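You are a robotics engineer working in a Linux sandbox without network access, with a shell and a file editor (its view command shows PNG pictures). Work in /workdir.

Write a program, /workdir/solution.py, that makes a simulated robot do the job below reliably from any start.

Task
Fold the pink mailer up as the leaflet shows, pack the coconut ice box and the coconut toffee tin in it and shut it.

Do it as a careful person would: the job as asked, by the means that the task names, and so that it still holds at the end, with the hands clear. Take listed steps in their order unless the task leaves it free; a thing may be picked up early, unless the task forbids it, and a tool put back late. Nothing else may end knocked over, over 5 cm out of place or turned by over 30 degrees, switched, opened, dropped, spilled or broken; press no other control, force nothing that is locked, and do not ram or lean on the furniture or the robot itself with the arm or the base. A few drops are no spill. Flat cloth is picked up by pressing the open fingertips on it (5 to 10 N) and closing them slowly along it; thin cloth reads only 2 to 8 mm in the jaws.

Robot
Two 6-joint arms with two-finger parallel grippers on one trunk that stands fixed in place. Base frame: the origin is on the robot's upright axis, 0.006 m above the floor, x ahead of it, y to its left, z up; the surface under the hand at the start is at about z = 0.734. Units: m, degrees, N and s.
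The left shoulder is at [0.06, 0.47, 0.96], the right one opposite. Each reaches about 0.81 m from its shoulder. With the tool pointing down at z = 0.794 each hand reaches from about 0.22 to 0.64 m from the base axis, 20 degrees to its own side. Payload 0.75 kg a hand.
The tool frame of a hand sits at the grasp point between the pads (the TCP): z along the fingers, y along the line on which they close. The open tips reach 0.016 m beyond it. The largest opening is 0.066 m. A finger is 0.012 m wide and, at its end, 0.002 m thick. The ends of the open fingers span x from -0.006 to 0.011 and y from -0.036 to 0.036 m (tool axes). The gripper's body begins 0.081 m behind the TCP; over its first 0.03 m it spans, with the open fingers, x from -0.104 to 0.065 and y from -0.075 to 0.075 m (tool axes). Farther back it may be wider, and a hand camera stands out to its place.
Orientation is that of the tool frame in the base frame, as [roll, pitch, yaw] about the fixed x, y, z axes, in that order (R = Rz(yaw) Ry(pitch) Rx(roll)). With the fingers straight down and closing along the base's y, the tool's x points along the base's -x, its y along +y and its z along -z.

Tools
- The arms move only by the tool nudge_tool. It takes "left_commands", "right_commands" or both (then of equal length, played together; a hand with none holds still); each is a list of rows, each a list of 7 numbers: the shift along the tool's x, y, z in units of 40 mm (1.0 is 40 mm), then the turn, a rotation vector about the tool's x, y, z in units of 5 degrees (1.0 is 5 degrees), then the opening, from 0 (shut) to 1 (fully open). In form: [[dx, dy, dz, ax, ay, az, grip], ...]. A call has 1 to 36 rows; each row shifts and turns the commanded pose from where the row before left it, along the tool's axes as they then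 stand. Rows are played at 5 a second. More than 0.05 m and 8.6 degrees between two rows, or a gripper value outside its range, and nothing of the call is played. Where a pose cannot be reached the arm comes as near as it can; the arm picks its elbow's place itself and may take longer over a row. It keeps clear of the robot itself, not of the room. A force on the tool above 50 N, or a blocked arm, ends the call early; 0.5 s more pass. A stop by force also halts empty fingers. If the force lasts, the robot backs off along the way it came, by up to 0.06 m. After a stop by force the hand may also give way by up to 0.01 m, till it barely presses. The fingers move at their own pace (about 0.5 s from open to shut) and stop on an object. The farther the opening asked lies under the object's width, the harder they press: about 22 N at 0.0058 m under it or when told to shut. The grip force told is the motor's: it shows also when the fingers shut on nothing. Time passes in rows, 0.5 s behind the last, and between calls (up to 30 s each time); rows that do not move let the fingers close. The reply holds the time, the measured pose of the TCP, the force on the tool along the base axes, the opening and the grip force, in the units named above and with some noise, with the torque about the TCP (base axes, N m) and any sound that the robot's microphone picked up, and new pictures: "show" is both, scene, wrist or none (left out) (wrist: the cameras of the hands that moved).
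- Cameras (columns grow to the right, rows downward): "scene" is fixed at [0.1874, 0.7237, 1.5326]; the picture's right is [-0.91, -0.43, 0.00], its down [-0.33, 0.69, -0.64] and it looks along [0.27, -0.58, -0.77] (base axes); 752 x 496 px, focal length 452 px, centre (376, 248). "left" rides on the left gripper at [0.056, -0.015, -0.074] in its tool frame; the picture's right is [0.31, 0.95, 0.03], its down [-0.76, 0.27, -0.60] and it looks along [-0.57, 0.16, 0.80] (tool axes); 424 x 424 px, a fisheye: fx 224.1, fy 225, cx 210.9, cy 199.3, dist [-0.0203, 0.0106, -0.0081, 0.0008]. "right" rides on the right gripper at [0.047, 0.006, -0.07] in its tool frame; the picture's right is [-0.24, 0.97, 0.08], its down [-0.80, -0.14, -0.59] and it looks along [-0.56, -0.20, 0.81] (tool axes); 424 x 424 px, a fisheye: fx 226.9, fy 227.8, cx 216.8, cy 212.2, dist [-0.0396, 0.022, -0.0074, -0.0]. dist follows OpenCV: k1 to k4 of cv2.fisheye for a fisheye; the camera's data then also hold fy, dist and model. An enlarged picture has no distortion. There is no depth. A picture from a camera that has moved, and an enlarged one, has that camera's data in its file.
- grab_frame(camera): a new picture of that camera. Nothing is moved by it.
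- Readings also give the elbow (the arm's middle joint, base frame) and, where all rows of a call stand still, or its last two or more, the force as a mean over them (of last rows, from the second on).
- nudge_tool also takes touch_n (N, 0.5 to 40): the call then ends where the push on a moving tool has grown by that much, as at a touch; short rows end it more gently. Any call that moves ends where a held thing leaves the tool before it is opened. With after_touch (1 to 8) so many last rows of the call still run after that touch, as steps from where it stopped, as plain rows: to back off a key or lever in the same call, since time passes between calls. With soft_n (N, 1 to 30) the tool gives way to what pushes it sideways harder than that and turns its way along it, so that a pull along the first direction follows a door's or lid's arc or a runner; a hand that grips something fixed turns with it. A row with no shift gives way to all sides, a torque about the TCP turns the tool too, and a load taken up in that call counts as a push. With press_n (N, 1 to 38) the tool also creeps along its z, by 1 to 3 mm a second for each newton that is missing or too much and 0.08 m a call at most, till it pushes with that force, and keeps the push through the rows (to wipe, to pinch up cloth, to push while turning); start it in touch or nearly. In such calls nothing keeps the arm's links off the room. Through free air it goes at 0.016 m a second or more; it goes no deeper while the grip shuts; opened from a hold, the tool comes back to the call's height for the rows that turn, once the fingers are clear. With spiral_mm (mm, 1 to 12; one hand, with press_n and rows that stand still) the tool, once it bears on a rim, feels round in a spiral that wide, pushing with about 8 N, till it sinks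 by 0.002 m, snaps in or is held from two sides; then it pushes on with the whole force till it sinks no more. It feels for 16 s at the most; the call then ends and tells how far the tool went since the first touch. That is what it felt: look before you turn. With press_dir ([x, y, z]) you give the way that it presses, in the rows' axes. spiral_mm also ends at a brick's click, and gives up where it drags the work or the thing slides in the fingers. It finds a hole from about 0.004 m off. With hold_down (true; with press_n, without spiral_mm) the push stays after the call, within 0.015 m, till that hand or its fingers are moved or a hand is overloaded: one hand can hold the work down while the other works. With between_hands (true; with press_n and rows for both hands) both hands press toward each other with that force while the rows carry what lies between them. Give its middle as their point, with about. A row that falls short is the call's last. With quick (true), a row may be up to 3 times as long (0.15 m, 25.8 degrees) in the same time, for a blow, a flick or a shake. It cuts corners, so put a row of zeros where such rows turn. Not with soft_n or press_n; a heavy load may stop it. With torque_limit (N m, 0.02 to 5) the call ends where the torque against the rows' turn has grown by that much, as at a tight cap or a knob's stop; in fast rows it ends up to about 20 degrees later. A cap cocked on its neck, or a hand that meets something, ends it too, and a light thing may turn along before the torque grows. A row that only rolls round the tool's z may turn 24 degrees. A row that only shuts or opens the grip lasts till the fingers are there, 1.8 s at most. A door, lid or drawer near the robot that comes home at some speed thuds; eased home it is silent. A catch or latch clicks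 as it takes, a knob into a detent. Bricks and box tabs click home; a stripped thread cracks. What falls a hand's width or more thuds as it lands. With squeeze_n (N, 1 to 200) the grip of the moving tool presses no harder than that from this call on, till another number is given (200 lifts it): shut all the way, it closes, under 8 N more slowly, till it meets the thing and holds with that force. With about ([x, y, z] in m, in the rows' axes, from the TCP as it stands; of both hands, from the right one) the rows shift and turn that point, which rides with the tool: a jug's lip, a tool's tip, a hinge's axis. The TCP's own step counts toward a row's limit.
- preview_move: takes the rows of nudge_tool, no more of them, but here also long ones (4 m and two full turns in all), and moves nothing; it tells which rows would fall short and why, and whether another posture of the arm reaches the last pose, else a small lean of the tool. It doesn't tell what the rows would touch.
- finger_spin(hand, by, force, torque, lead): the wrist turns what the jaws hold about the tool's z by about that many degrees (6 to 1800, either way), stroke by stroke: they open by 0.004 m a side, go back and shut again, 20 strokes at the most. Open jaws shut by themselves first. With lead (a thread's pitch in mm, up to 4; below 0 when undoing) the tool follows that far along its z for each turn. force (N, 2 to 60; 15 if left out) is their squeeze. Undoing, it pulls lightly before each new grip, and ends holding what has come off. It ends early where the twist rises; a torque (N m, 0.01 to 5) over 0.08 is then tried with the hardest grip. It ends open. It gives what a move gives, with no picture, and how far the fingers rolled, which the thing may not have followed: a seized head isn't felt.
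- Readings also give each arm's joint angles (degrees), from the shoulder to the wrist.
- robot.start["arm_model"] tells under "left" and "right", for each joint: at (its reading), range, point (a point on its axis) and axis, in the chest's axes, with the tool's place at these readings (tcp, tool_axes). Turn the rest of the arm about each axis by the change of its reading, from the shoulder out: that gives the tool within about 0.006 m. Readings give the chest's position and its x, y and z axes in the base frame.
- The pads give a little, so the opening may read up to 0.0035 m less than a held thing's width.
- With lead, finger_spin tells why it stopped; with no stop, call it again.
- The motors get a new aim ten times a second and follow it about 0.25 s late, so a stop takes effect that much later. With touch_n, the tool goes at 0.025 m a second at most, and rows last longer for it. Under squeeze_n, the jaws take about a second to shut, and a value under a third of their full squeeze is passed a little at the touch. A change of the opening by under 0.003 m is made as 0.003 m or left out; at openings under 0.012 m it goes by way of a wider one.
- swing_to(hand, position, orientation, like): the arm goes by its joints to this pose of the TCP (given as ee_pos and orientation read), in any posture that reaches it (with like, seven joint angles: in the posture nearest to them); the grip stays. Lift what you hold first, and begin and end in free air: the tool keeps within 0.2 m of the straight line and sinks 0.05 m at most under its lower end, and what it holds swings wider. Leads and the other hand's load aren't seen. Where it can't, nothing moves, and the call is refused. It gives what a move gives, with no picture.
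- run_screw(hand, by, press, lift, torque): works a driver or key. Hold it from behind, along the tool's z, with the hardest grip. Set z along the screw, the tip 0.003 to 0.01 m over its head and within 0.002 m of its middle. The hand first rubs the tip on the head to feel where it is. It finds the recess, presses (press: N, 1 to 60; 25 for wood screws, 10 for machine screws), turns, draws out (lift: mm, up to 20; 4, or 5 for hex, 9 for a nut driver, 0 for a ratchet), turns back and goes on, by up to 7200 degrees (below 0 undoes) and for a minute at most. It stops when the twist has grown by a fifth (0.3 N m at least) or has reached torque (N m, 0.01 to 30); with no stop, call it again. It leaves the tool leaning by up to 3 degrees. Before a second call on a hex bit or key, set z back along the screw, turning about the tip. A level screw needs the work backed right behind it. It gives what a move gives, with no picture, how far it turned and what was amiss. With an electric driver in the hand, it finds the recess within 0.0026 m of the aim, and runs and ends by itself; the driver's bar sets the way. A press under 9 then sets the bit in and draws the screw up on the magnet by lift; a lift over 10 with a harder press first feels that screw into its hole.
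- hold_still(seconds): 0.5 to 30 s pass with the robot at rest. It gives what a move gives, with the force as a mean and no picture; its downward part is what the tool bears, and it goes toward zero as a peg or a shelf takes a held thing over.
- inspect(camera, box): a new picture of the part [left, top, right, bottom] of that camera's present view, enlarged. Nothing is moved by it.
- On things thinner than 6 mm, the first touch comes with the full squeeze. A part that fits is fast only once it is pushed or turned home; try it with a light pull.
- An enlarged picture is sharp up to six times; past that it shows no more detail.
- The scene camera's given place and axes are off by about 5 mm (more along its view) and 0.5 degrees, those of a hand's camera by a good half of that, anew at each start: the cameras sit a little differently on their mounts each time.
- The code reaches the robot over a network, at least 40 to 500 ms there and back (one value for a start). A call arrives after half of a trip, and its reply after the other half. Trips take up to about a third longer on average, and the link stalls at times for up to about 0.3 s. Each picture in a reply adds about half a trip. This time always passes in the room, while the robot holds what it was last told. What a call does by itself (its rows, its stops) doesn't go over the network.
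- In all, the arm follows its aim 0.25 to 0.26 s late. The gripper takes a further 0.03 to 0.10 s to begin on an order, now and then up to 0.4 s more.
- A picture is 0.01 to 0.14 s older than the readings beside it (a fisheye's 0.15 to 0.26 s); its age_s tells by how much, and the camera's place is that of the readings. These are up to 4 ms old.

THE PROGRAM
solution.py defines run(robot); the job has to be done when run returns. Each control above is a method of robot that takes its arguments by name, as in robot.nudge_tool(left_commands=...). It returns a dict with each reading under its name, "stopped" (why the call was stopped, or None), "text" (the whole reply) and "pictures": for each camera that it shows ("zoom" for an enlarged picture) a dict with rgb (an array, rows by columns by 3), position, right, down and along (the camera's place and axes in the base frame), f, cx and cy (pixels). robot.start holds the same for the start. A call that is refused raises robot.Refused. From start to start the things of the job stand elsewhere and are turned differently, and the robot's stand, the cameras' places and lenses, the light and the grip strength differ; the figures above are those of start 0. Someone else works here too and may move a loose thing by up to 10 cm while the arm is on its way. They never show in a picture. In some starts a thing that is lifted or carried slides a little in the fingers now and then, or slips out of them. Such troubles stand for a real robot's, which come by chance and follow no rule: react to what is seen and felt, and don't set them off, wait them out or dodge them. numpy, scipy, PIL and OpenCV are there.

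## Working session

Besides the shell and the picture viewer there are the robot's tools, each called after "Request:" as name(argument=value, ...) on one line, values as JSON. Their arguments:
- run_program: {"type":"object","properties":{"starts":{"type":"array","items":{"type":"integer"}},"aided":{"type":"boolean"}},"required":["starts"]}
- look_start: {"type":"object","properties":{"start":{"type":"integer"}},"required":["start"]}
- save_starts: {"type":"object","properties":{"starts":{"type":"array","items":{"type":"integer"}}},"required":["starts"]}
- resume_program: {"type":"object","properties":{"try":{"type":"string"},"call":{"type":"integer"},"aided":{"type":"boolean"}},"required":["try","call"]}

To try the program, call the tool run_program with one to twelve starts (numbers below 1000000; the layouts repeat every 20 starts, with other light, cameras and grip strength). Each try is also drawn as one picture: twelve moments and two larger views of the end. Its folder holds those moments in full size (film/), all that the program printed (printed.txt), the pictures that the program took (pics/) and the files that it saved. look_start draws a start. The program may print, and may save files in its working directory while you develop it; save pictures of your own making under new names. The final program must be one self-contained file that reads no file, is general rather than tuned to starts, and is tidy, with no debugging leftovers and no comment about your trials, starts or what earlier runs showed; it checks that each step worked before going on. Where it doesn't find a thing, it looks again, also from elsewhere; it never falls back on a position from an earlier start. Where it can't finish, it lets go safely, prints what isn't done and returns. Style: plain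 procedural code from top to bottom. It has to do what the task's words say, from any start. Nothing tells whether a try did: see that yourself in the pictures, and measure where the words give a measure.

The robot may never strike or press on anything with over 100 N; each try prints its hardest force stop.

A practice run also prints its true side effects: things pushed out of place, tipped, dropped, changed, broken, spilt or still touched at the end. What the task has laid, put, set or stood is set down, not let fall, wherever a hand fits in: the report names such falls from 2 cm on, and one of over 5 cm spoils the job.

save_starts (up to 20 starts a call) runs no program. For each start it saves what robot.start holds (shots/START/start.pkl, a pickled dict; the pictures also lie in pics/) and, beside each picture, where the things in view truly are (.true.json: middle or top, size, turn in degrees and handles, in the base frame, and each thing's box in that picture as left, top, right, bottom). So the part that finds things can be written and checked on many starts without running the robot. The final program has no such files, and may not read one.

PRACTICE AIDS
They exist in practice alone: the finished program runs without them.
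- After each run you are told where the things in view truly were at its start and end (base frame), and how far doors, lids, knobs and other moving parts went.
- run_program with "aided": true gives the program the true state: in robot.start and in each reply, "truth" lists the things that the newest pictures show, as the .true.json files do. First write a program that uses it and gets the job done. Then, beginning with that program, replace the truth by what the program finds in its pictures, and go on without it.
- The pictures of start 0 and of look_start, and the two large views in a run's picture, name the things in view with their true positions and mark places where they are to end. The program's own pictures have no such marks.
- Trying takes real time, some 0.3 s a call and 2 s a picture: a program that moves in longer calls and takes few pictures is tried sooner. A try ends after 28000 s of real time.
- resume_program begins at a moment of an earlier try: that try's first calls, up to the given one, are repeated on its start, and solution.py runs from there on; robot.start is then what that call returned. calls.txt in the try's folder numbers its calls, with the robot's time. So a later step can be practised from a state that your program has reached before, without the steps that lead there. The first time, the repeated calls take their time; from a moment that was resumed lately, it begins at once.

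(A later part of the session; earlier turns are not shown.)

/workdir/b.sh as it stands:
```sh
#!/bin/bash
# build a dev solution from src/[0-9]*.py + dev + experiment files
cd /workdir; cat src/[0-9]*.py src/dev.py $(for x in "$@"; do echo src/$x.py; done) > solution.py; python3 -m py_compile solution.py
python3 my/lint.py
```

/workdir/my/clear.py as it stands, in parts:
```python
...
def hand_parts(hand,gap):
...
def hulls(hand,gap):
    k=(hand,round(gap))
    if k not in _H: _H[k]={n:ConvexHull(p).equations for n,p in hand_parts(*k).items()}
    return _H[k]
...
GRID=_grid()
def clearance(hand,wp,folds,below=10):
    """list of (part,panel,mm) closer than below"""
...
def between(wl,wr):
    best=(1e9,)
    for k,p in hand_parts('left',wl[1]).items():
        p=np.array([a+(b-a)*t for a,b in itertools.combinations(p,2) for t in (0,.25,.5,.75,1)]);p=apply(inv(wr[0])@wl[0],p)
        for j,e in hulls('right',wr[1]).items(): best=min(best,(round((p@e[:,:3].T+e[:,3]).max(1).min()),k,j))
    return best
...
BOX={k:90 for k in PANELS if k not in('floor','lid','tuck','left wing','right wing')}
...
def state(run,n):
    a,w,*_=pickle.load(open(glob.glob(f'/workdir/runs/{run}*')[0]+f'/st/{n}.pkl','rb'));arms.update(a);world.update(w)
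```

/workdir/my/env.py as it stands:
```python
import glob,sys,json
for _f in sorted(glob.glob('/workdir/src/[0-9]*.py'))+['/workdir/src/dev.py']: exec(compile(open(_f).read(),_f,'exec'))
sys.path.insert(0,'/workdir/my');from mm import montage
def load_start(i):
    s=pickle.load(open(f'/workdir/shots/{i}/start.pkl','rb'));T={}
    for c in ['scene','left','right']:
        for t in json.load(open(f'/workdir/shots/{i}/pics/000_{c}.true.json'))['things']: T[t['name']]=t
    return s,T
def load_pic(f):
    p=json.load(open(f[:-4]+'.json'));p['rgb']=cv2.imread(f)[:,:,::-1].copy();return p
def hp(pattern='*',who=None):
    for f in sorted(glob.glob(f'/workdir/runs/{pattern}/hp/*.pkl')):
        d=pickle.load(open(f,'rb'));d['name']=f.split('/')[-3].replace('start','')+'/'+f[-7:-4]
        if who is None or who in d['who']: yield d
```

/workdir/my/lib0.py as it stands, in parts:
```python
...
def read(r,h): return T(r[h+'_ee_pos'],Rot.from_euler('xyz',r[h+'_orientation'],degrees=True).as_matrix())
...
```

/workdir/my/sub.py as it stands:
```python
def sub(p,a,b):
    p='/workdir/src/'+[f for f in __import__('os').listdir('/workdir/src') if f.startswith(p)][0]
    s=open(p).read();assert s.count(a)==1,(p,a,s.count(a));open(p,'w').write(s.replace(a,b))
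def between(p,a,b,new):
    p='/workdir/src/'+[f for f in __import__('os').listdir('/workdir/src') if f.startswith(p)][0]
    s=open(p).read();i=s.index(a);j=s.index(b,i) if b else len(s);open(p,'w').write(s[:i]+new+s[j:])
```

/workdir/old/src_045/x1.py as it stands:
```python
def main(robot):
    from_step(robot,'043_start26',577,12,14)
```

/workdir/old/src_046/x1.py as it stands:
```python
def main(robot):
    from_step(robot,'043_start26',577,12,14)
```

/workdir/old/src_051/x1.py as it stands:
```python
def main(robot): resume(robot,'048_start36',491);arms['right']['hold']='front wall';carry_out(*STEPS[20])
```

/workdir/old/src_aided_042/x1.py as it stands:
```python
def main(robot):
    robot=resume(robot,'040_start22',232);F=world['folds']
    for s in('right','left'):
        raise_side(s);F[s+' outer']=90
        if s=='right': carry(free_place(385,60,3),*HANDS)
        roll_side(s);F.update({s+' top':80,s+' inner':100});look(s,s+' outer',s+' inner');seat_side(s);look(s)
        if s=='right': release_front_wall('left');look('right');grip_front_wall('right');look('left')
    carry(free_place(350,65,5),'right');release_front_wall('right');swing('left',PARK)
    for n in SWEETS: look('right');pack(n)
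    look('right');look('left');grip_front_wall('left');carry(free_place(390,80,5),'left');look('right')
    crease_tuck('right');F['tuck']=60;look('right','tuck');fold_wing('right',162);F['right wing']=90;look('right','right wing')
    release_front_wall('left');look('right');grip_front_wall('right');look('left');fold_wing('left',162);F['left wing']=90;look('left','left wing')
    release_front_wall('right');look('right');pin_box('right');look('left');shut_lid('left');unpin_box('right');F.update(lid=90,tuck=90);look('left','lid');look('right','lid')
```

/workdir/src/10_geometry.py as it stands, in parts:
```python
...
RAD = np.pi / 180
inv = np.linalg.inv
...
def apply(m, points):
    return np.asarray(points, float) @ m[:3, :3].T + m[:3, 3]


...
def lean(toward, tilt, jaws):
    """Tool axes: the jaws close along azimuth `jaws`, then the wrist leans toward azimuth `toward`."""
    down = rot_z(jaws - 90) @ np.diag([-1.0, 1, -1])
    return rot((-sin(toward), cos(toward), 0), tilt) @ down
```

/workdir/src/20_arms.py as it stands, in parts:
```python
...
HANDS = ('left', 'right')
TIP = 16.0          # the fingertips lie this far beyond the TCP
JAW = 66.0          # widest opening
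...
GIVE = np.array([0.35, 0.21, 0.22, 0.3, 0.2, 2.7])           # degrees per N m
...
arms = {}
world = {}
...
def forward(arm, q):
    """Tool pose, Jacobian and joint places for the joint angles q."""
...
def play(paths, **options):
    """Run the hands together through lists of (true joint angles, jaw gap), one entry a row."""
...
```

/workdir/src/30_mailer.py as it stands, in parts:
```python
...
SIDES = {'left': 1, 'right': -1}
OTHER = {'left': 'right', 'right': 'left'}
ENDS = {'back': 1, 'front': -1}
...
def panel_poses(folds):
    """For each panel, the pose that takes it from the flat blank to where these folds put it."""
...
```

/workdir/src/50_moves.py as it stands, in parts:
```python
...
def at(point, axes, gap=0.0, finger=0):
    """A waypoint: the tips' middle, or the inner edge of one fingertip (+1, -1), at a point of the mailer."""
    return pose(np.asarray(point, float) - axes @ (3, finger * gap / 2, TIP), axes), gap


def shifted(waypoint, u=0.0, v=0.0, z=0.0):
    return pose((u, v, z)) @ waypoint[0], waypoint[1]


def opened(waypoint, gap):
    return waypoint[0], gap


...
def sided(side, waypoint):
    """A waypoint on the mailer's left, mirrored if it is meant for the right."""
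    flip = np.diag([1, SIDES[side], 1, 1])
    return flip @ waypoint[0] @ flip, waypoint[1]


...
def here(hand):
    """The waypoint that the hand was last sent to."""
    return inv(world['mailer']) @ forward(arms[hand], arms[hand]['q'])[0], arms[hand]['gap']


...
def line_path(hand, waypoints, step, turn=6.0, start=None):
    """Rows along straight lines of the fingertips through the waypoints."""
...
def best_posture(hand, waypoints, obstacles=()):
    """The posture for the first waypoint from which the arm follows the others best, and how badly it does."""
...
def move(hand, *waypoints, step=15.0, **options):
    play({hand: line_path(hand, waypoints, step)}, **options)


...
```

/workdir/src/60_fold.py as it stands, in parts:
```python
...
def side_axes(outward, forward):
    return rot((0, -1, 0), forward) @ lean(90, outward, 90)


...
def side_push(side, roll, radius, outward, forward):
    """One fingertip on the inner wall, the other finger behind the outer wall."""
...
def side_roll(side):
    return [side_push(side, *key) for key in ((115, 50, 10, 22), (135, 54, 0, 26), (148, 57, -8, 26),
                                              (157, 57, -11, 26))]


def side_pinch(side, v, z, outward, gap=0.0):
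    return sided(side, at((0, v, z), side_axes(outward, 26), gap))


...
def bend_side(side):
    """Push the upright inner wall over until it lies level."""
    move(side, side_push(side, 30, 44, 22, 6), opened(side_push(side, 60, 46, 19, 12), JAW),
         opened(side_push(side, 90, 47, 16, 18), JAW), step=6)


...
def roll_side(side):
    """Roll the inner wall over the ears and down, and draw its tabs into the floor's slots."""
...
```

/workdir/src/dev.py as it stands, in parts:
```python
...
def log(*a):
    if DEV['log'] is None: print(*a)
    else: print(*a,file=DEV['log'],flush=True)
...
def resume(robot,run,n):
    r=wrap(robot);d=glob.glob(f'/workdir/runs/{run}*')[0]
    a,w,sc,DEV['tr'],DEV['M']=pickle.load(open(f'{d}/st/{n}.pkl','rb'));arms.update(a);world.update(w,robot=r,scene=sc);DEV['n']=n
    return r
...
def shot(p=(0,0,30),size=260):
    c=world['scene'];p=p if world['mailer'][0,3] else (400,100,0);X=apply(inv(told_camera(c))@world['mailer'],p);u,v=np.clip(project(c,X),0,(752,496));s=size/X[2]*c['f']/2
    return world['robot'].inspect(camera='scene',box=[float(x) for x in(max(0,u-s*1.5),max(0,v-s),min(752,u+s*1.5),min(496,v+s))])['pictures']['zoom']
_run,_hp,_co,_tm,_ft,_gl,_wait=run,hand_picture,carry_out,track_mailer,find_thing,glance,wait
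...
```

Request:
resume_program(try="054_start68", call=304, aided=true)

```text
start 68: the program ran to its end; ended at 585 s after 31 calls; force stops 0; side effects: gift front is still touched; gift right side is still touched; gift right inner is still touched; picture: runs/055_start68/film.png
truly, at the start (base frame, m): pink mailer middle [0.352, 0.136, 0.734], turned -121.0 degrees; coconut ice box middle [0.358, -0.223, 0.747], turned 90.0 degrees; pink mailer inside top [0.355, 0.134, 0.736], turned -121.0 degrees; coconut toffee tin middle [0.429, -0.244, 0.746], turned 128.0 degrees; pink mailer front wall middle [0.277, 0.182, 0.734], turned to 0.0 degrees (shut 90.0, open 0.0); pink mailer right outer wall middle [0.292, 0.038, 0.734], turned to -0.0 degrees (shut 90.0, open 0.0); pink mailer right front ear middle [0.223, 0.092, 0.734], turned to -0.0 degrees (shut 90.0, open 0.0); pink mailer back wall middle [0.427, 0.09, 0.734], turned to -0.0 degrees (shut 90.0, open 0.0); pink mailer right wall top middle [0.274, 0.008, 0.734], turned to 0.0 degrees (shut 90.0, open 0.0); pink mailer left outer wall middle [0.412, 0.234, 0.734], turned to -0.0 degrees (shut 90.0, open 0.0); pink mailer right back ear middle [0.371, 0.001, 0.734], turned to 0.0 degrees (shut 90.0, open 0.0); pink mailer left front ear middle [0.333, 0.271, 0.734], turned to -0.0 degrees (shut 90.0, open 0.0); pink mailer left back ear middle [0.481, 0.181, 0.734], turned to 0.0 degrees (shut 90.0, open 0.0); pink mailer right inner wall middle [0.256, -0.021, 0.734], turned to 0.0 degrees (shut 90.0, open 0.0); pink mailer left wall top middle [0.43, 0.264, 0.734], turned to 0.0 degrees (shut 90.0, open 0.0); pink mailer lid middle [0.501, 0.045, 0.734], turned to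 -0.0 degrees (shut 90.0, open 0.0)
truly, at the end (base frame, m): pink mailer middle [0.388, 0.07, 0.735], turned -84.0 degrees; coconut ice box middle [0.358, -0.223, 0.747], turned 90.0 degrees; pink mailer inside top [0.392, 0.07, 0.736], turned -84.0 degrees; coconut toffee tin middle [0.429, -0.244, 0.746], turned 128.0 degrees; pink mailer right inner wall middle [0.396, -0.007, 0.768], turned to 100.4 degrees (shut 90.0, open 0.0); pink mailer right outer wall middle [0.397, -0.014, 0.766], turned to 89.7 degrees (shut 90.0, open 0.0); pink mailer right front ear middle [0.365, -0.014, 0.765], turned to 89.5 degrees (shut 90.0, open 0.0); pink mailer right wall top middle [0.396, -0.011, 0.798], turned to 80.0 degrees (shut 90.0, open 0.0); pink mailer right back ear middle [0.431, -0.007, 0.767], turned to 89.5 degrees (shut 90.0, open 0.0); pink mailer left front ear middle [0.348, 0.143, 0.766], turned to 94.6 degrees (shut 90.0, open 0.0); pink mailer front wall middle [0.331, 0.063, 0.766], turned to 89.5 degrees (shut 90.0, open 0.0); pink mailer left back ear middle [0.414, 0.152, 0.768], turned to 90.8 degrees (shut 90.0, open 0.0); pink mailer left outer wall middle [0.375, 0.184, 0.736], turned to 0.6 degrees (shut 90.0, open 0.0); pink mailer back wall middle [0.447, 0.076, 0.766], turned to 83.7 degrees (shut 90.0, open 0.0); pink mailer right lid wing middle [0.466, -0.019, 0.852], turned to 1.4 degrees (shut 90.0, open 0.0); pink mailer left wall top middle [0.372, 0.219, 0.737], turned to 0.9 degrees (shut 90.0, open 0.0)
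truly, parts that move: pink mailer front wall turns from 90 (shut) to 0 (open) degrees: 0 at the start, 0 to 147.7 on the way, 89.5 at the end; pink mailer right outer wall turns from 90 (shut) to 0 (open) degrees: -0 at the start, -1.5 to 90.5 on the way, 89.7 at the end; pink mailer right front ear turns from 90 (shut) to 0 (open) degrees: -0 at the start, -26.8 to 160.6 on the way, 89.5 at the end; pink mailer back wall turns from 90 (shut) to 0 (open) degrees: -0 at the start, -0.2 to 147.4 on the way, 83.7 at the end; pink mailer right wall top turns from 90 (shut) to 0 (open) degrees: 0 at the start, 0 to 90 on the way, 80 at the end; pink mailer left outer wall turns from 90 (shut) to 0 (open) degrees: -0 at the start, -0 to 3.9 on the way, 0.6 at the end; pink mailer right back ear turns from 90 (shut) to 0 (open) degrees: 0 at the start, -26.9 to 154.7 on the way, 89.5 at the end; pink mailer left front ear turns from 90 (shut) to 0 (open) degrees: -0 at the start, -36.5 to 161.6 on the way, 94.6 at the end
```

```bash
cd /workdir && cut -c1-170 runs/055_start68/log.txt | sed -E 's/ +/ /g; s/L[A-Z]+=-?[0-9]+ //g; s/\[[-0-9 ]+\]$//' ; cat src/x1.py | head -5
```

```text
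E0 plain wring
305 553s mv r [ -0. -80.5 22. ] err [ 0.9 -1.4 -0.4] F [5 7 0] w8.2 
 T 306 ([0.385, 0.065, 0.734], 4.0, 0) front=89 back=84 RFE=90 RBE=90 RO=90 RT=68 RI=112 RW=1
307 555s mv r [ -0. -87.5 15. ] err [ 2.1 -0.1 9.1] F [ -9 -19 8] w18.1 
 T 308 ([0.385, 0.064, 0.736], 4.0, 1) front=89 back=84 RFE=90 RBE=90 RO=90 RT=69 RI=111 RW=1
E1 more forward
309 558s mv r [ -0. -80.5 22. ] err [ 0.8 -2.3 -0.9] F [5 7 0] w8.2 
 T 310 ([0.384, 0.064, 0.734], 4.0, 0) front=89 back=84 RFE=90 RBE=90 RO=90 RT=71 RI=109 RW=1
311 559s mv r [ -0. -87.5 15. ] err [0.8 0.5 7.5] F [-10 -22 8] w19.0 
 T 312 ([0.386, 0.065, 0.736], 2.0, 1) front=90 back=84 RFE=90 RBE=90 RO=90 RT=72 RI=108 RW=1
313 562s mv r [ -0. -80.5 22. ] err [ 1.8 -1.4 -2.7] F [ 5 5 -4] w8.2 
 T 314 ([0.385, 0.065, 0.734], 4.0, 0) front=89 back=84 RFE=90 RBE=90 RO=90 RT=75 RI=106 RW=1
315 563s mv r [ -0. -87.5 15. ] err [1.8 0.7 7.9] F [-11 -23 10] w18.7 
 T 316 ([0.386, 0.065, 0.737], 3.0, 2) front=90 back=84 RFE=90 RBE=90 RO=90 RT=76 RI=105 RW=1
E2 straight drag
 ! 317 ['stopped in row 6 (right hand): the held thing left the tool; the commanded pose is now the measured one']
318 567s mv l [-57.8 34.1 45. ] err [-0.6 -0.3 -2.8] F [ 0 -1 -2] w1.8 
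320 569s mv r [ -0. -80.5 24. ] err [ 1.2 -2.4 -3.7] F [ 4 5 -4] w8.2 
 T 321 ([0.384, 0.064, 0.735], 3.0, 0) front=90 back=84 RFE=90 RBE=90 RO=90 RT=76 RI=104 RW=1
322 571s mv r [ -0. -80.5 -2. ] err [ 6.9 1.1 21.5] F [-15 -17 24] w8.3 
 T 323 ([0.387, 0.068, 0.735], 5.0, 0) front=89 back=84 RFE=90 RBE=90 RO=90 RT=76 RI=104 RW=1
324 573s mv r [ 0. -80.5 24. ] err [ 1. -1.8 0.2] F [ 3 8 -1] w8.2 
 T 325 ([0.384, 0.065, 0.735], 4.0, 0) front=90 back=84 RFE=90 RBE=90 RO=90 RT=77 RI=103 RW=1
326 575s mv r [ -0. -80.5 -2. ] err [ 8. 2.2 23.4] F [-14 -19 25] w8.4 
 T 327 ([0.387, 0.069, 0.735], 5.0, 0) front=90 back=84 RFE=90 RBE=90 RO=90 RT=78 RI=102 RW=1
328 578s mv r [ 0. -80.5 24. ] err [ 3. -1.3 -0.2] F [2 7 0] w8.3 
 T 329 ([0.384, 0.065, 0.735], 4.0, 0) front=90 back=84 RFE=90 RBE=90 RO=90 RT=78 RI=102 RW=1
330 580s mv r [ -0. -78.9 -2. ] err [ 9.8 1.2 24.1] F [-12 -18 26] w8.6 
 T 331 ([0.387, 0.069, 0.735], 6.0, 0) front=90 back=84 RFE=90 RBE=90 RO=90 RT=79 RI=102 RW=1
332 583s mv r [ -0. -80.5 24. ] err [-1.4 -1.7 -0.2] F [-1 -3 1] w8.3 
 T 333 ([0.384, 0.065, 0.735], 4.0, 0) front=90 back=84 RFE=90 RBE=90 RO=90 RT=79 RI=101 RW=1
334 585s mv r [ -0. -78.9 -2. ] err [ 6.7 1.2 22.9] F [-14 -18 25] w8.6 
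 T 335 ([0.388, 0.069, 0.735], 6.0, 0) front=90 back=84 RFE=90 RBE=90 RO=90 RT=80 RI=100 RW=1
def pinch2(side,v,z,outward,forward,gap=0.0,u=0):
    return sided(side, at((u, v, z), side_axes(outward, forward), gap))
def main(robot):
    resume(robot,'054_start68',304);s='right'
    def mv(*w,**k): move(s,*w,**k);shot((0,-70,50),220)
```

```bash
cd /workdir; cat > src/x1.py <<'EOF'
def pinch2(side,v,z,outward,forward,gap=0.0,u=0):
    return sided(side, at((u, v, z), side_axes(outward, forward), gap))
def loaded(hand,rows,force):
    arm=arms[hand]
    return [(q+GIVE*(forward(arm,q)[1][:3].T@world['mailer'][:3,:3]@force/RAD/1000)*min(k/2,1),gap) for k,(q,gap) in enumerate(rows,1)]
def main(robot):
    resume(robot,'054_start68',304);s='right'
    def mv(*w,**k): move(s,*w,**k);shot((0,-70,50),220)
    for f in ((0,-8,-14),(0,-8,-14),(0,-14,-18)):
        log('F',f)
        mv(opened(here(s),arms[s]['width']+5),pinch2(s,80.5,22,0,26,15),pinch2(s,80.5,22,0,26),pinch2(s,80.5,22,0,26))
        rows=line_path(s,[pinch2(s,83,22,-10,26),pinch2(s,86,21,-18,26),pinch2(s,86,21,-18,26),pinch2(s,86,21,-18,26)],15,4)
        play({s:loaded(s,rows,f)});shot((0,-70,50),220)
        play({s:rows[-1:]*2})
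EOF
./b.sh x1
```

```text
(no output)
```

Request:
resume_program(try="054_start68", call=304, aided=true)

```text
start 68: the program ran to its end; ended at 571 s after 18 calls; force stops 0; side effects: gift front is still touched; gift right side is still touched; gift right inner is still touched; picture: runs/056_start68/film.png
truly, at the start (base frame, m): pink mailer middle [0.352, 0.136, 0.734], turned -121.0 degrees; coconut ice box middle [0.358, -0.223, 0.747], turned 90.0 degrees; pink mailer inside top [0.355, 0.134, 0.736], turned -121.0 degrees; coconut toffee tin middle [0.429, -0.244, 0.746], turned 128.0 degrees; pink mailer front wall middle [0.277, 0.182, 0.734], turned to 0.0 degrees (shut 90.0, open 0.0); pink mailer right outer wall middle [0.292, 0.038, 0.734], turned to -0.0 degrees (shut 90.0, open 0.0); pink mailer right front ear middle [0.223, 0.092, 0.734], turned to -0.0 degrees (shut 90.0, open 0.0); pink mailer back wall middle [0.427, 0.09, 0.734], turned to -0.0 degrees (shut 90.0, open 0.0); pink mailer right wall top middle [0.274, 0.008, 0.734], turned to 0.0 degrees (shut 90.0, open 0.0); pink mailer left outer wall middle [0.412, 0.234, 0.734], turned to -0.0 degrees (shut 90.0, open 0.0); pink mailer right back ear middle [0.371, 0.001, 0.734], turned to 0.0 degrees (shut 90.0, open 0.0); pink mailer left front ear middle [0.333, 0.271, 0.734], turned to -0.0 degrees (shut 90.0, open 0.0); pink mailer left back ear middle [0.481, 0.181, 0.734], turned to 0.0 degrees (shut 90.0, open 0.0); pink mailer right inner wall middle [0.256, -0.021, 0.734], turned to 0.0 degrees (shut 90.0, open 0.0); pink mailer left wall top middle [0.43, 0.264, 0.734], turned to 0.0 degrees (shut 90.0, open 0.0); pink mailer lid middle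 [0.501, 0.045, 0.734], turned to -0.0 degrees (shut 90.0, open 0.0)
truly, at the end (base frame, m): pink mailer middle [0.389, 0.062, 0.738], turned -89.0 degrees; coconut ice box middle [0.358, -0.223, 0.747], turned 90.0 degrees; pink mailer inside top [0.393, 0.062, 0.739], turned -89.0 degrees; coconut toffee tin middle [0.429, -0.244, 0.746], turned 128.0 degrees; pink mailer right inner wall middle [0.391, -0.013, 0.774], turned to 103.5 degrees (shut 90.0, open 0.0); pink mailer right outer wall middle [0.391, -0.019, 0.773], turned to 90.4 degrees (shut 90.0, open 0.0); pink mailer right wall top middle [0.391, -0.014, 0.805], turned to 76.8 degrees (shut 90.0, open 0.0); pink mailer right back ear middle [0.426, -0.015, 0.773], turned to 90.1 degrees (shut 90.0, open 0.0); pink mailer left front ear middle [0.356, 0.141, 0.765], turned to 94.6 degrees (shut 90.0, open 0.0); pink mailer front wall middle [0.332, 0.062, 0.769], turned to 88.8 degrees (shut 90.0, open 0.0); pink mailer left back ear middle [0.422, 0.144, 0.767], turned to 90.8 degrees (shut 90.0, open 0.0); pink mailer back wall middle [0.449, 0.065, 0.769], turned to 83.9 degrees (shut 90.0, open 0.0); pink mailer left outer wall middle [0.387, 0.177, 0.734], turned to 2.3 degrees (shut 90.0, open 0.0); pink mailer right lid wing middle [0.459, -0.027, 0.859], turned to 1.4 degrees (shut 90.0, open 0.0); pink mailer left wall top middle [0.386, 0.212, 0.734], turned to 0.9 degrees (shut 90.0, open 0.0); pink mailer lid middle [0.458, 0.068, 0.855], turned to 0.5 degrees (shut 90.0, open 0.0)
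truly, parts that move: pink mailer front wall turns from 90 (shut) to 0 (open) degrees: 0 at the start, 0 to 89.3 on the way, 88.8 at the end; pink mailer right outer wall turns from 90 (shut) to 0 (open) degrees: -0 at the start, -0 to 90.4 on the way, 90.4 at the end; pink mailer right front ear turns from 90 (shut) to 0 (open) degrees: -0 at the start, -0 to -0 on the way, -0 at the end; pink mailer back wall turns from 90 (shut) to 0 (open) degrees: -0 at the start, -0 to 84.2 on the way, 83.9 at the end; pink mailer right wall top turns from 90 (shut) to 0 (open) degrees: 0 at the start, 0 to 77.2 on the way, 76.8 at the end; pink mailer left outer wall turns from 90 (shut) to 0 (open) degrees: -0 at the start, -0 to 2.3 on the way, 2.3 at the end; pink mailer right back ear turns from 90 (shut) to 0 (open) degrees: 0 at the start, 0 to 90.1 on the way, 90.1 at the end; pink mailer left front ear turns from 90 (shut) to 0 (open) degrees: -0 at the start, -0 to 94.7 on the way, 94.6 at the end
```

```bash
cd /workdir && cat > L <<'EOF'
#!/bin/bash
d=$(ls -d runs/* | tail -1); echo $d; cut -c1-190 $d/log.txt | sed -E 's/ +/ /g; s/L[A-Z]+=-?[0-9]+ //g; s/\[[-0-9 ]+\]$//; s/R[FB]E=9[01] //g; s/RW=1//'
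EOF
chmod +x L; ./L
```

```text
runs/056_start68
F (0, -8, -14)
305 553s mv r [ -0. -80.5 22. ] err [ 0.9 -1.5 -0.5] F [5 7 0] w8.2 
 T 306 ([0.385, 0.065, 0.734], 4.0, 0) front=89 back=84 lid=1 RO=90 RT=69 RI=111 
307 555s main r [ -0.9 -105.2 -2.8] err [ 0.1 16.9 22.6] F [-9 -7 14] w19.4 
 T 308 ([0.384, 0.064, 0.734], 3.0, 0) front=89 back=84 lid=1 RO=90 RT=70 RI=110 
309 557s main r [ -0. -86. 21.] err [ 2.2 -0.8 1.8] F [ -6 -14 0] w18.7 
F (0, -8, -14)
310 559s mv r [ -0. -80.5 22. ] err [ 1.7 -1.6 0.6] F [5 5 0] w8.2 
 T 311 ([0.384, 0.065, 0.734], 4.0, 0) front=89 back=84 lid=1 RO=90 RT=68 RI=112 
312 561s main r [ -0.9 -105.2 -2.8] err [ 1.7 17. 23.7] F [-6 -7 16] w19.2 
 T 313 ([0.384, 0.064, 0.734], 3.0, 0) front=89 back=84 lid=1 RO=90 RT=69 RI=111 
314 563s main r [ -0. -86. 21.] err [ 1.7 -1.4 1.2] F [ -5 -16 1] w18.8 
F (0, -14, -18)
 ! 315 ['stopped in row 5 (right hand): the held thing left the tool; the commanded pose is now the measured one']
316 566s mv l [-57.8 34.1 45. ] err [-0.2 -0.9 -1.5] F [-1 2 -1] w2.2 
318 568s mv r [ -0. -80.5 22. ] err [ 2.7 -3.1 -1.3] F [4 2 0] w8.2 
 T 319 ([0.386, 0.064, 0.736], 4.0, 0) front=89 back=84 lid=0 RO=90 RT=75 RI=105 
320 570s main r [ 0.9 -115.8 -11.3] err [-2.4 25.7 30.7] F [-9 -3 19] w18.2 
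 T 321 ([0.386, 0.061, 0.735], 1.0, 1) front=89 back=84 lid=0 RO=90 RT=77 RI=103 
322 571s main r [ -0. -86. 21.] err [ 2.5 -1.9 4.3] F [ -6 -16 3] w16.2 
```

```bash
cd /workdir; cat > my/t10.py <<'EOF'
exec(open('/workdir/my/env.py').read());exec(open('/workdir/my/clear.py').read())
state('054_start68',300)
F={'front':90,'back':88,**{s+' '+e+' ear':92 for s in SIDES for e in ENDS}}
def wg(side,tilt,v=38,gap=3):
    return sided(side, at((-56.5, v, 45), lean(90, tilt, 180), gap))
for s in ('right','left'):
  o=OTHER[s]
  W=[side_push(s,30,44,22,10),opened(side_push(s,60,46,19,20),JAW),opened(side_push(s,90,47,16,26),JAW),opened(side_push(s,115,50,10,28),62),*[side_push(s,*k,29) for k in((135,54,0),(148,57,-8),(157,57,-11))]]+[sided(s, at((0, v, z), side_axes(out, 29), gap)) for v,z,out,gap in((82,18,-11,12),(80.5,22,0,8),(87.5,23,-18,18))]
  for w in W:
    print(apply(w[0],(3,0,TIP)).round(),[x for x in clearance(s,w,F,14).split() if any(k in x for k in('lid','tuck','W','back','front'))],between(*[wg(o,30),w][::SIDES[o]]),between(*[wg(o,36),w][::SIDES[o]]))
EOF
python3 my/t10.py
```

```text
[  1. -73. 104.] [] (72, 'eye', 'body') (77, 'eye', 'body')
[  3. -63.  86.] ['cam/tuck:10'] (44, 'eye', 'body') (52, 'eye', 'body')
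[  4. -58.  61.] ['cam/tuck:5'] (30, 'eye', 'body') (39, 'eye', 'body')
[  2. -59.  41.] ['cam/tuck:9'] (24, 'eye', 'body') (35, 'eye', 'body')
[  0. -62.  28.] ['f+1/front:9', 'f-1/front:9', 'cam/lid:12', 'cam/tuck:12'] (10, 'eye', 'body') (21, 'eye', 'body')
[ -2. -67.  20.] ['f+1/front:4', 'f-1/front:4', 'eye/front:8', 'cam/lid:11'] (11, 'eye', 'body') (15, 'eye', 'body')
[ -2. -71.  16.] ['f+1/front:2', 'f-1/front:2', 'body/front:8', 'eye/front:6', 'cam/lid:10', 'cam/RW:14'] (16, 'eye', 'body') (19, 'f+1', 'body')
[  0. -82.  18.] ['f+1/front:4', 'f-1/front:4', 'body/front:9', 'eye/front:4', 'cam/lid:9', 'cam/RW:12'] (20, 'eye', 'body') (24, 'eye', 'body')
[  0. -80.  22.] ['f+1/front:6', 'f-1/front:6', 'eye/front:13', 'cam/lid:12', 'cam/RW:14'] (29, 'eye', 'body') (40, 'eye', 'body')
[  0. -88.  23.] ['f+1/front:7', 'f-1/front:7', 'body/front:8', 'eye/front:4', 'cam/lid:6', 'cam/tuck:14'] (20, 'f+1', 'body') (24, 'f+1', 'body')
[  1.  73. 104.] [] (60, 'f-1', 'eye') (66, 'f-1', 'eye')
[ 3. 63. 86.] ['cam/tuck:10'] (37, 'f-1', 'eye') (43, 'f-1', 'eye')
[ 4. 58. 61.] ['cam/tuck:5'] (29, 'f-1', 'eye') (35, 'f-1', 'eye')
[ 2. 59. 41.] ['cam/tuck:9'] (19, 'body', 'eye') (27, 'body', 'eye')
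[ 0. 62. 28.] ['f+1/front:9', 'f-1/front:9', 'cam/lid:12', 'cam/tuck:12'] (9, 'body', 'eye') (17, 'body', 'eye')
[-2. 67. 20.] ['f+1/front:4', 'f-1/front:4', 'eye/front:7', 'cam/lid:11'] (15, 'body', 'eye') (21, 'body', 'eye')
[-2. 71. 16.] ['f+1/front:2', 'f-1/front:2', 'body/front:8', 'eye/front:5', 'cam/lid:10', 'cam/LW:14'] (19, 'body', 'f+1') (22, 'body', 'f+1')
[ 0. 82. 18.] ['f+1/front:4', 'f-1/front:4', 'body/front:9', 'eye/front:4', 'cam/lid:9', 'cam/LW:12'] (25, 'body', 'eye') (31, 'body', 'eye')
[ 0. 80. 22.] ['f+1/front:6', 'f-1/front:6', 'eye/front:13', 'cam/lid:12', 'cam/LW:14'] (23, 'body', 'eye') (29, 'body', 'eye')
[ 0. 88. 23.] ['f+1/front:7', 'f-1/front:7', 'body/front:8', 'eye/front:2', 'cam/lid:6', 'cam/tuck:14'] (22, 'body', 'f+1') (27, 'body', 'f+1')
```

```bash
cd /workdir && cat > my/t11.py <<'EOF'
exec(open('/workdir/my/env.py').read());exec(open('/workdir/my/clear.py').read())
from scipy.optimize import differential_evolution
state('054_start68',300)
F=dict(BOX,back=87)
PP=panel_poses(F);PTS={n:apply(PP[n],g) for n,g in GRID.items()}
def dense(hand,gap):
    return np.vstack([[a+(b-a)*t for a,b in itertools.combinations(p,2) for t in (0,.33,.67,1)][::(3 if len(p)>16 else 1)] for p in hand_parts(hand,gap).values()])
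D={h:dense(h,9) for h in HANDS};D0={h:dense(h,0) for h in HANDS}
def dist(hand,wp,pts):
    p=apply(inv(wp[0]),pts);return min((p@e[:,:3].T+e[:,3]).max(1).min() for e in hulls(hand,wp[1]).values())
OB={s:np.vstack([v for n,v in PTS.items() if not (n.startswith(s) and 'wing' not in n)])[::2] for s in SIDES}
def poses(x,s):
    up,zp,f,ut,az,tilt,roll=x
    return sided(s,at((up,80.5,zp),side_axes(0,f),9)),sided(s,at((ut,80,68.5),lean(az,tilt,az+roll)))
def score(x,s):
    a,b=poses(x,s);o=OTHER[s]
    return dist(s,a,OB[s])+3,dist(o,b,OB[s])-1.5,dist(o,b,apply(a[0],D[s])),dist(s,a,apply(b[0],D0[o]))
fix=eval(sys.argv[1])
r=differential_evolution(lambda x:-min(min(score(x,s)) for s in SIDES),fix+[(-50,48),(-200,-60),(15,80),eval(sys.argv[2])],maxiter=40,popsize=12,seed=1,polish=False)
print(sys.argv[1:],r.x.round(),-r.fun,[np.round(score(r.x,s)) for s in SIDES],[round(best_posture(OTHER[s],[poses(r.x,s)[1]])[1],1) for s in SIDES])
EOF
nproc; export OMP_NUM_THREADS=1; for p in "[(0,0.1),(22,22.1),(27,27.1)]" "[(-30,10),(15,40),(10,45)]"; do for r in "(-45,45)" "(45,135)" "(135,225)" "(225,315)"; do timeout 550 python3 my/t11.py "$p" "$r" & done; done; wait
```

```text
2
['[(-30,10),(15,40),(10,45)]', '(225,315)'] [-29.  39.  24.  -9. -95.  75. 266.] 1.870050296406248 [array([2., 2., 2., 4.]), array([2., 2., 2., 4.])] [np.float64(0.0), np.float64(0.0)]
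['[(-30,10),(15,40),(10,45)]', '(-45,45)'] [ -9.  38.  40.  -3. -93.  73.  -1.] 2.41389966225735 [array([2., 3., 3., 4.]), array([2., 3., 3., 4.])] [np.float64(0.0), np.float64(0.0)]
['[(0,0.1),(22,22.1),(27,27.1)]', '(135,225)'] [  0.  22.  27.  11. -87.  79. 177.] -1.5633104883647206 [array([13., -2.,  3.,  3.]), array([13., -2.,  1.,  1.])] [np.float64(3.1), np.float64(0.0)]
['[(-30,10),(15,40),(10,45)]', '(135,225)'] [-18.  28.  19.   6. -84.  77. 176.] -1.7297039628076902 [array([ 8., -2., 10.,  9.]), array([ 8., -2.,  6.,  3.])] [np.float64(2.9), np.float64(0.0)]
['[(0,0.1),(22,22.1),(27,27.1)]', '(-45,45)'] [  0.  22.  27.  31. -88.  57.  -3.] 0.9704004636055856 [array([13.,  1., 11.,  9.]), array([13.,  1., 11.,  9.])] [np.float64(0.0), np.float64(0.0)]
['[(-30,10),(15,40),(10,45)]', '(45,135)'] [-23.  38.  35. -11. -91.  47. 119.] -3.2094226153994967 [array([-2., -3., -1., -3.]), array([-2., -2., -2., -3.])] [np.float64(0.0), np.float64(0.0)]
['[(0,0.1),(22,22.1),(27,27.1)]', '(225,315)'] [   0.   22.   27.   16. -105.   79.  272.] -3.7790095282570175 [array([13., -4., -4., -3.]), array([13., -4., -4., -3.])] [np.float64(0.0), np.float64(0.0)]
['[(0,0.1),(22,22.1),(27,27.1)]', '(45,135)'] [   0.   22.   27.  -46. -122.   80.   45.] -6.661627437015596 [array([13., -7., -7., -5.]), array([13., -7., -5., -5.])] [np.float64(12.8), np.float64(37.5)]
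```

```bash
cd /workdir; cat > src/x1.py <<'EOF'
def pinch2(side,v,z,outward,forward,gap=0.0,u=0):
    return sided(side, at((u, v, z), side_axes(outward, forward), gap))
def loaded(hand,rows,force):
    arm=arms[hand]
    return [(q+GIVE*(forward(arm,q)[1][:3].T@world['mailer'][:3,:3]@force/RAD/1000)*min(k/2,1),gap) for k,(q,gap) in enumerate(rows,1)]
def main(robot):
    resume(robot,'054_start68',304);s='right'
    def sh(): shot((0,-70,50),220)
    def mv(*w,**k): move(s,*w,**k);sh()
    log('light')
    p=pinch2(s,80.5,22,-1,27)
    mv(p,p,p)
    mv(p,p,p,squeeze_n=3);_wait(6);sh()
    log('jiggle')
    mv(*[shifted(p,u=d) for d in (5,-5)*4],p,step=5)
    log('hard, rock front wall')
    for _ in range(3):
        move('left',shifted(here('left'),u=-7),step=3);sh()
        mv(p,p,p,squeeze_n=200)
        mv(shifted(p,z=-8),step=4)
        g=here('left');move('left',shifted(g,u=19),step=3);sh();move('left',shifted(g,u=7))
        mv(shifted(p,z=-8),p,p,squeeze_n=3,step=4)
EOF
./b.sh x1
```

```text
(no output)
```

Request:
resume_program(try="054_start68", call=304, aided=true)

```text
start 68: the program ran to its end; ended at 591 s after 41 calls; force stops 0; side effects: gift front is still touched; gift right side is still touched; gift right inner is still touched; picture: runs/057_start68/film.png
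truly, at the start (base frame, m): pink mailer middle [0.352, 0.136, 0.734], turned -121.0 degrees; coconut ice box middle [0.358, -0.223, 0.747], turned 90.0 degrees; pink mailer inside top [0.355, 0.134, 0.736], turned -121.0 degrees; coconut toffee tin middle [0.429, -0.244, 0.746], turned 128.0 degrees; pink mailer front wall middle [0.277, 0.182, 0.734], turned to 0.0 degrees (shut 90.0, open 0.0); pink mailer right outer wall middle [0.292, 0.038, 0.734], turned to -0.0 degrees (shut 90.0, open 0.0); pink mailer right front ear middle [0.223, 0.092, 0.734], turned to -0.0 degrees (shut 90.0, open 0.0); pink mailer back wall middle [0.427, 0.09, 0.734], turned to -0.0 degrees (shut 90.0, open 0.0); pink mailer right wall top middle [0.274, 0.008, 0.734], turned to 0.0 degrees (shut 90.0, open 0.0); pink mailer left outer wall middle [0.412, 0.234, 0.734], turned to -0.0 degrees (shut 90.0, open 0.0); pink mailer right back ear middle [0.371, 0.001, 0.734], turned to 0.0 degrees (shut 90.0, open 0.0); pink mailer left front ear middle [0.333, 0.271, 0.734], turned to -0.0 degrees (shut 90.0, open 0.0); pink mailer left back ear middle [0.481, 0.181, 0.734], turned to 0.0 degrees (shut 90.0, open 0.0); pink mailer right inner wall middle [0.256, -0.021, 0.734], turned to 0.0 degrees (shut 90.0, open 0.0); pink mailer left wall top middle [0.43, 0.264, 0.734], turned to 0.0 degrees (shut 90.0, open 0.0); pink mailer lid middle [0.501, 0.045, 0.734], turned to -0.0 degrees (shut 90.0, open 0.0)
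truly, at the end (base frame, m): pink mailer middle [0.387, 0.065, 0.736], turned -86.0 degrees; coconut ice box middle [0.358, -0.223, 0.747], turned 90.0 degrees; pink mailer inside top [0.391, 0.065, 0.737], turned -86.0 degrees; coconut toffee tin middle [0.429, -0.244, 0.746], turned 128.0 degrees; pink mailer right inner wall middle [0.393, -0.012, 0.77], turned to 106.9 degrees (shut 90.0, open 0.0); pink mailer right outer wall middle [0.393, -0.018, 0.767], turned to 90.0 degrees (shut 90.0, open 0.0); pink mailer right wall top middle [0.393, -0.015, 0.8], turned to 73.3 degrees (shut 90.0, open 0.0); pink mailer right back ear middle [0.428, -0.013, 0.768], turned to 89.6 degrees (shut 90.0, open 0.0); pink mailer left front ear middle [0.35, 0.14, 0.767], turned to 94.7 degrees (shut 90.0, open 0.0); pink mailer front wall middle [0.33, 0.061, 0.768], turned to 88.5 degrees (shut 90.0, open 0.0); pink mailer left back ear middle [0.416, 0.146, 0.768], turned to 90.9 degrees (shut 90.0, open 0.0); pink mailer back wall middle [0.447, 0.069, 0.767], turned to 84.1 degrees (shut 90.0, open 0.0); pink mailer left outer wall middle [0.379, 0.179, 0.737], turned to 0.4 degrees (shut 90.0, open 0.0); pink mailer right lid wing middle [0.462, -0.026, 0.853], turned to 1.4 degrees (shut 90.0, open 0.0); pink mailer left wall top middle [0.376, 0.214, 0.737], turned to 0.9 degrees (shut 90.0, open 0.0); pink mailer lid middle [0.456, 0.069, 0.853], turned to 0.6 degrees (shut 90.0, open 0.0)
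truly, parts that move: pink mailer front wall turns from 90 (shut) to 0 (open) degrees: 0 at the start, 0 to 90.7 on the way, 88.5 at the end; pink mailer right outer wall turns from 90 (shut) to 0 (open) degrees: -0 at the start, -0 to 90.4 on the way, 90 at the end; pink mailer right front ear turns from 90 (shut) to 0 (open) degrees: -0 at the start, -0 to -0 on the way, -0 at the end; pink mailer back wall turns from 90 (shut) to 0 (open) degrees: -0 at the start, -0 to 84.2 on the way, 84.1 at the end; pink mailer right wall top turns from 90 (shut) to 0 (open) degrees: 0 at the start, 0 to 73.3 on the way, 73.3 at the end; pink mailer left outer wall turns from 90 (shut) to 0 (open) degrees: -0 at the start, -0 to 0.4 on the way, 0.4 at the end; pink mailer right back ear turns from 90 (shut) to 0 (open) degrees: 0 at the start, 0 to 90 on the way, 89.6 at the end; pink mailer left front ear turns from 90 (shut) to 0 (open) degrees: -0 at the start, -0 to 94.7 on the way, 94.7 at the end
```

```bash
cd /workdir && ./L | sed -E 's/err \[[^]]*\]//'
```

```text
runs/057_start68
light
305 553s mv r [ -0. -80.5 22. ]  F [ 4 7 -3] w8.2 
 T 306 ([0.385, 0.066, 0.735], 4.0, 0) front=89 back=84 lid=1 RO=90 RT=69 RI=111 
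307 554s mv r [ -0. -80.5 22. ]  F [ 3 4 -3] w9.1 
jiggle
311 565s mv r [ 0. -80.5 22. ]  F [-4 -4 3] w9.1 
 T 312 ([0.385, 0.066, 0.734], 5.0, 0) front=89 back=84 lid=1 RO=90 RT=70 RI=110 
hard, rock front wall
313 566s main l [-64.8 34.1 45. ]  F [ 6 -5 -5] w2.2 
 T 314 ([0.383, 0.067, 0.736], 5.0, 2) front=86 back=84 lid=1 RO=90 RT=71 RI=109 
315 567s mv r [ 0. -80.5 22. ]  F [-4 -4 4] w8.2 
317 569s mv r [ -0. -80.5 14. ]  F [-8 -9 9] w8.3 
 T 318 ([0.384, 0.068, 0.736], 5.0, 1) front=86 back=84 lid=1 RO=90 RT=71 RI=110 
319 571s main l [-45.8 34.1 45. ]  F [-9 12 9] w2.2 
 T 320 ([0.392, 0.067, 0.734], 4.0, 0) front=91 back=84 lid=1 RO=90 RT=72 RI=108 
321 572s main l [-57.8 34.1 45. ]  F [ 6 -4 -5] w2.2 
322 573s mv r [ 0. -80.5 22. ]  F [ 2 3 -3] w9.1 
 T 323 ([0.386, 0.064, 0.736], 4.0, 1) front=88 back=84 lid=1 RO=90 RT=72 RI=108 
324 574s main l [-64.8 34.1 45. ]  F [ 4 -4 -3] w2.2 
 T 325 ([0.382, 0.065, 0.736], 5.0, 2) front=87 back=84 lid=1 RO=90 RT=72 RI=108 
326 576s mv r [ 0. -80.5 22. ]  F [ 0 2 -3] w8.2 
328 577s mv r [ -0. -80.5 14. ]  F [ -8 -10 8] w8.3 
 T 329 ([0.384, 0.068, 0.736], 6.0, 1) front=87 back=84 lid=1 RO=90 RT=72 RI=108 
330 579s main l [-45.8 34.1 45. ]  F [-7 9 4] w2.2 
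 T 331 ([0.392, 0.067, 0.734], 3.0, 0) front=90 back=84 lid=1 RO=90 RT=73 RI=107 
332 580s main l [-57.8 34.1 45. ]  F [ 6 -4 -5] w2.2 
333 582s mv r [ 0. -80.5 22. ]  F [ 5 7 -4] w9.1 
 T 334 ([0.387, 0.065, 0.737], 4.0, 1) front=88 back=84 lid=1 RO=90 RT=73 RI=107 
335 583s main l [-64.8 34.1 45. ]  F [ 6 -5 -3] w2.2 
 T 336 ([0.383, 0.066, 0.738], 5.0, 1) front=88 back=84 lid=1 RO=90 RT=73 RI=107 
337 585s mv r [ 0. -80.5 22. ]  F [ 3 7 -3] w8.2 
 T 338 ([0.382, 0.065, 0.737], 5.0, 1) front=88 back=84 lid=1 RO=90 RT=73 RI=108 
339 586s mv r [ -0. -80.5 14. ]  F [ -8 -10 8] w8.3 
 T 340 ([0.384, 0.068, 0.736], 6.0, 1) front=88 back=84 lid=1 RO=90 RT=73 RI=107 
341 588s main l [-45.8 34.1 45. ]  F [-7 8 2] w2.2 
 T 342 ([0.391, 0.067, 0.734], 3.0, 0) front=90 back=84 lid=1 RO=90 RT=73 RI=107 
343 589s main l [-57.8 34.1 45. ]  F [ 6 -3 -5] w2.2 
344 590s mv r [ 0. -80.5 22. ]  F [ 4 4 -4] w9.1 
 T 345 ([0.387, 0.065, 0.736], 4.0, 1) front=88 back=84 lid=1 RO=90 RT=73 RI=107 
```

```bash
cd /workdir; python3 - <<'EOF'
exec(open('/workdir/my/sub.py').read())
sub('60',"""((115, 50, 10, 22), (135, 54, 0, 26), (148, 57, -8, 26),
                                              (157, 57, -11, 26))]""","""((115, 50, 10, 28), (135, 54, 0, 28), (148, 57, -8, 27),
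                                              (157, 57, -11, 27))]""")
sub('60',"side_axes(outward, 26), gap))","side_axes(outward, 27), gap))")
sub('60',"""side_push(side, 30, 44, 22, 6), opened(side_push(side, 60, 46, 19, 12), JAW),
         opened(side_push(side, 90, 47, 16, 18), JAW)""","""side_push(side, 30, 44, 22, 10), opened(side_push(side, 60, 46, 19, 20), JAW),
         opened(side_push(side, 90, 47, 16, 27), JAW)""")
EOF
cat > src/x1.py <<'EOF'
def main(robot):
    resume(robot,'054_start68',298);s='right'
    bend_side(s);roll_side(s)
EOF
./b.sh x1
```

```text
(no output)
```

Request:
resume_program(try="054_start68", call=298, aided=true)

```text
start 68: the program ran to its end; ended at 566 s after 20 calls; force stops 0; side effects: gift front is still touched; picture: runs/058_start68/film.png
truly, at the start (base frame, m): pink mailer middle [0.352, 0.136, 0.734], turned -121.0 degrees; coconut ice box middle [0.358, -0.223, 0.747], turned 90.0 degrees; pink mailer inside top [0.355, 0.134, 0.736], turned -121.0 degrees; coconut toffee tin middle [0.429, -0.244, 0.746], turned 128.0 degrees; pink mailer front wall middle [0.277, 0.182, 0.734], turned to 0.0 degrees (shut 90.0, open 0.0); pink mailer right outer wall middle [0.292, 0.038, 0.734], turned to -0.0 degrees (shut 90.0, open 0.0); pink mailer right front ear middle [0.223, 0.092, 0.734], turned to -0.0 degrees (shut 90.0, open 0.0); pink mailer back wall middle [0.427, 0.09, 0.734], turned to -0.0 degrees (shut 90.0, open 0.0); pink mailer right wall top middle [0.274, 0.008, 0.734], turned to 0.0 degrees (shut 90.0, open 0.0); pink mailer left outer wall middle [0.412, 0.234, 0.734], turned to -0.0 degrees (shut 90.0, open 0.0); pink mailer right back ear middle [0.371, 0.001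, 0.734], turned to 0.0 degrees (shut 90.0, open 0.0); pink mailer left front ear middle [0.333, 0.271, 0.734], turned to -0.0 degrees (shut 90.0, open 0.0); pink mailer left back ear middle [0.481, 0.181, 0.734], turned to 0.0 degrees (shut 90.0, open 0.0); pink mailer right inner wall middle [0.256, -0.021, 0.734], turned to 0.0 degrees (shut 90.0, open 0.0); pink mailer left wall top middle [0.43, 0.264, 0.734], turned to 0.0 degrees (shut 90.0, open 0.0); pink mailer lid middle [0.501, 0.045, 0.734], turned to -0.0 degrees (shut 90.0, open 0.0)
truly, at the end (base frame, m): pink mailer middle [0.385, 0.062, 0.738], turned -87.0 degrees; coconut ice box middle [0.358, -0.223, 0.747], turned 90.0 degrees; pink mailer inside top [0.389, 0.062, 0.74], turned -87.0 degrees; coconut toffee tin middle [0.429, -0.244, 0.746], turned 128.0 degrees; pink mailer left front ear middle [0.349, 0.139, 0.765], turned to 94.7 degrees (shut 90.0, open 0.0); pink mailer right wall top middle [0.389, -0.016, 0.805], turned to 79.2 degrees (shut 90.0, open 0.0); pink mailer front wall middle [0.328, 0.06, 0.769], turned to 89.1 degrees (shut 90.0, open 0.0); pink mailer right front ear middle [0.357, -0.019, 0.772], turned to 89.5 degrees (shut 90.0, open 0.0); pink mailer right inner wall middle [0.388, -0.013, 0.775], turned to 100.1 degrees (shut 90.0, open 0.0); pink mailer right outer wall middle [0.389, -0.02, 0.773], turned to 89.6 degrees (shut 90.0, open 0.0); pink mailer right lid wing middle [0.449, -0.026, 0.86], turned to 1.4 degrees (shut 90.0, open 0.0); pink mailer left back ear middle [0.414, 0.144, 0.766], turned to 90.8 degrees (shut 90.0, open 0.0); pink mailer right back ear middle [0.421, -0.015, 0.772], turned to 89.5 degrees (shut 90.0, open 0.0); pink mailer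 left outer wall middle [0.379, 0.176, 0.734], turned to 2.5 degrees (shut 90.0, open 0.0); pink mailer lid middle [0.445, 0.07, 0.856], turned to 0.5 degrees (shut 90.0, open 0.0); pink mailer back wall middle [0.442, 0.066, 0.77], turned to 87.8 degrees (shut 90.0, open 0.0)
truly, parts that move: pink mailer front wall turns from 90 (shut) to 0 (open) degrees: 0 at the start, 0 to 147.7 on the way, 89.1 at the end; pink mailer right outer wall turns from 90 (shut) to 0 (open) degrees: -0 at the start, -1.5 to 90.5 on the way, 89.6 at the end; pink mailer right front ear turns from 90 (shut) to 0 (open) degrees: -0 at the start, -26.8 to 160.6 on the way, 89.5 at the end; pink mailer back wall turns from 90 (shut) to 0 (open) degrees: -0 at the start, -0.2 to 147.4 on the way, 87.8 at the end; pink mailer right wall top turns from 90 (shut) to 0 (open) degrees: 0 at the start, 0 to 90.9 on the way, 79.2 at the end; pink mailer left outer wall turns from 90 (shut) to 0 (open) degrees: -0 at the start, -0 to 3.9 on the way, 2.5 at the end; pink mailer right back ear turns from 90 (shut) to 0 (open) degrees: 0 at the start, -26.9 to 154.7 on the way, 89.5 at the end; pink mailer left front ear turns from 90 (shut) to 0 (open) degrees: -0 at the start, -36.5 to 161.6 on the way, 94.7 at the end
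```

```bash
cd /workdir && ./L
```

```text
runs/058_start68
299 545s bend_side r [ 3.7 -58.2 61.1] err [1.4 3.4 2.3] F [1 1 3] w65.8 
 T 300 ([0.386, 0.067, 0.734], 5.0, 0) front=89 back=83 lid=1 RFE=94 RO=90 RT=75 RI=13 
301 549s roll_side r [ -1.6 -71.4 16. ] err [ 3.1 -0.9 4.3] F [ -4 -11 5] w36.5 
 T 302 ([0.386, 0.066, 0.734], 4.0, 0) front=89 back=84 RFE=94 RO=90 RT=91 RI=66 
303 551s roll_side r [ -0. -82. 20.3] err [ 1. -0.2 2.2] F [ 1 2 -2] w12.1 
 T 304 ([0.386, 0.067, 0.735], 4.0, 0) front=89 back=84 RO=90 RT=69 RI=111 
 ! 305 ['stopped in row 3 (right hand): the held thing left the tool; the commanded pose is now the measured one']
306 554s roll_side l [-57.8 34.1 45. ] err [-1. 0.3 -1.8] F [-1 3 -1] w2.2 
 T 307 ([0.384, 0.064, 0.735], 3.0, 0) front=89 back=84 RO=89 RT=72 RI=101 
309 556s roll_side r [ -0. -80.5 22. ] err [ 1.6 -2. 0.2] F [ 2 6 -1] w8.3 
 T 310 ([0.385, 0.065, 0.735], 4.0, 0) front=89 back=84 RO=90 RT=78 RI=103 
311 558s roll_side r [ -0. -87.5 15. ] err [ 3.5 1.1 10. ] F [-10 -20 11] w17.8 
 T 312 ([0.387, 0.064, 0.737], 4.0, 2) front=89 back=84 RO=90 RT=78 RI=102 
 ! 313 ['heard: click, click']
313 560s roll_side r [ -0. -80.5 22. ] err [ 0.7 -2.5 -2.7] F [4 6 0] w8.2 
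 T 314 ([0.385, 0.064, 0.735], 4.0, 1) front=89 back=86 RO=90 RT=80 RI=101 
315 562s roll_side r [ -0. -87.5 15. ] err [ 3.2 1. 10.4] F [-10 -20 11] w17.2 
 T 316 ([0.388, 0.064, 0.738], 3.0, 3) front=89 back=87 RO=90 RT=80 RI=101 
317 566s roll_side r [-25. -74. 100.3] err [-0.3 0.3 -0.7] F [ 1 1 -3] w35.4 
 T 318 ([0.385, 0.062, 0.738], 3.0, 2) front=89 back=88 lid=0 RO=90 RT=79 RI=100 
```

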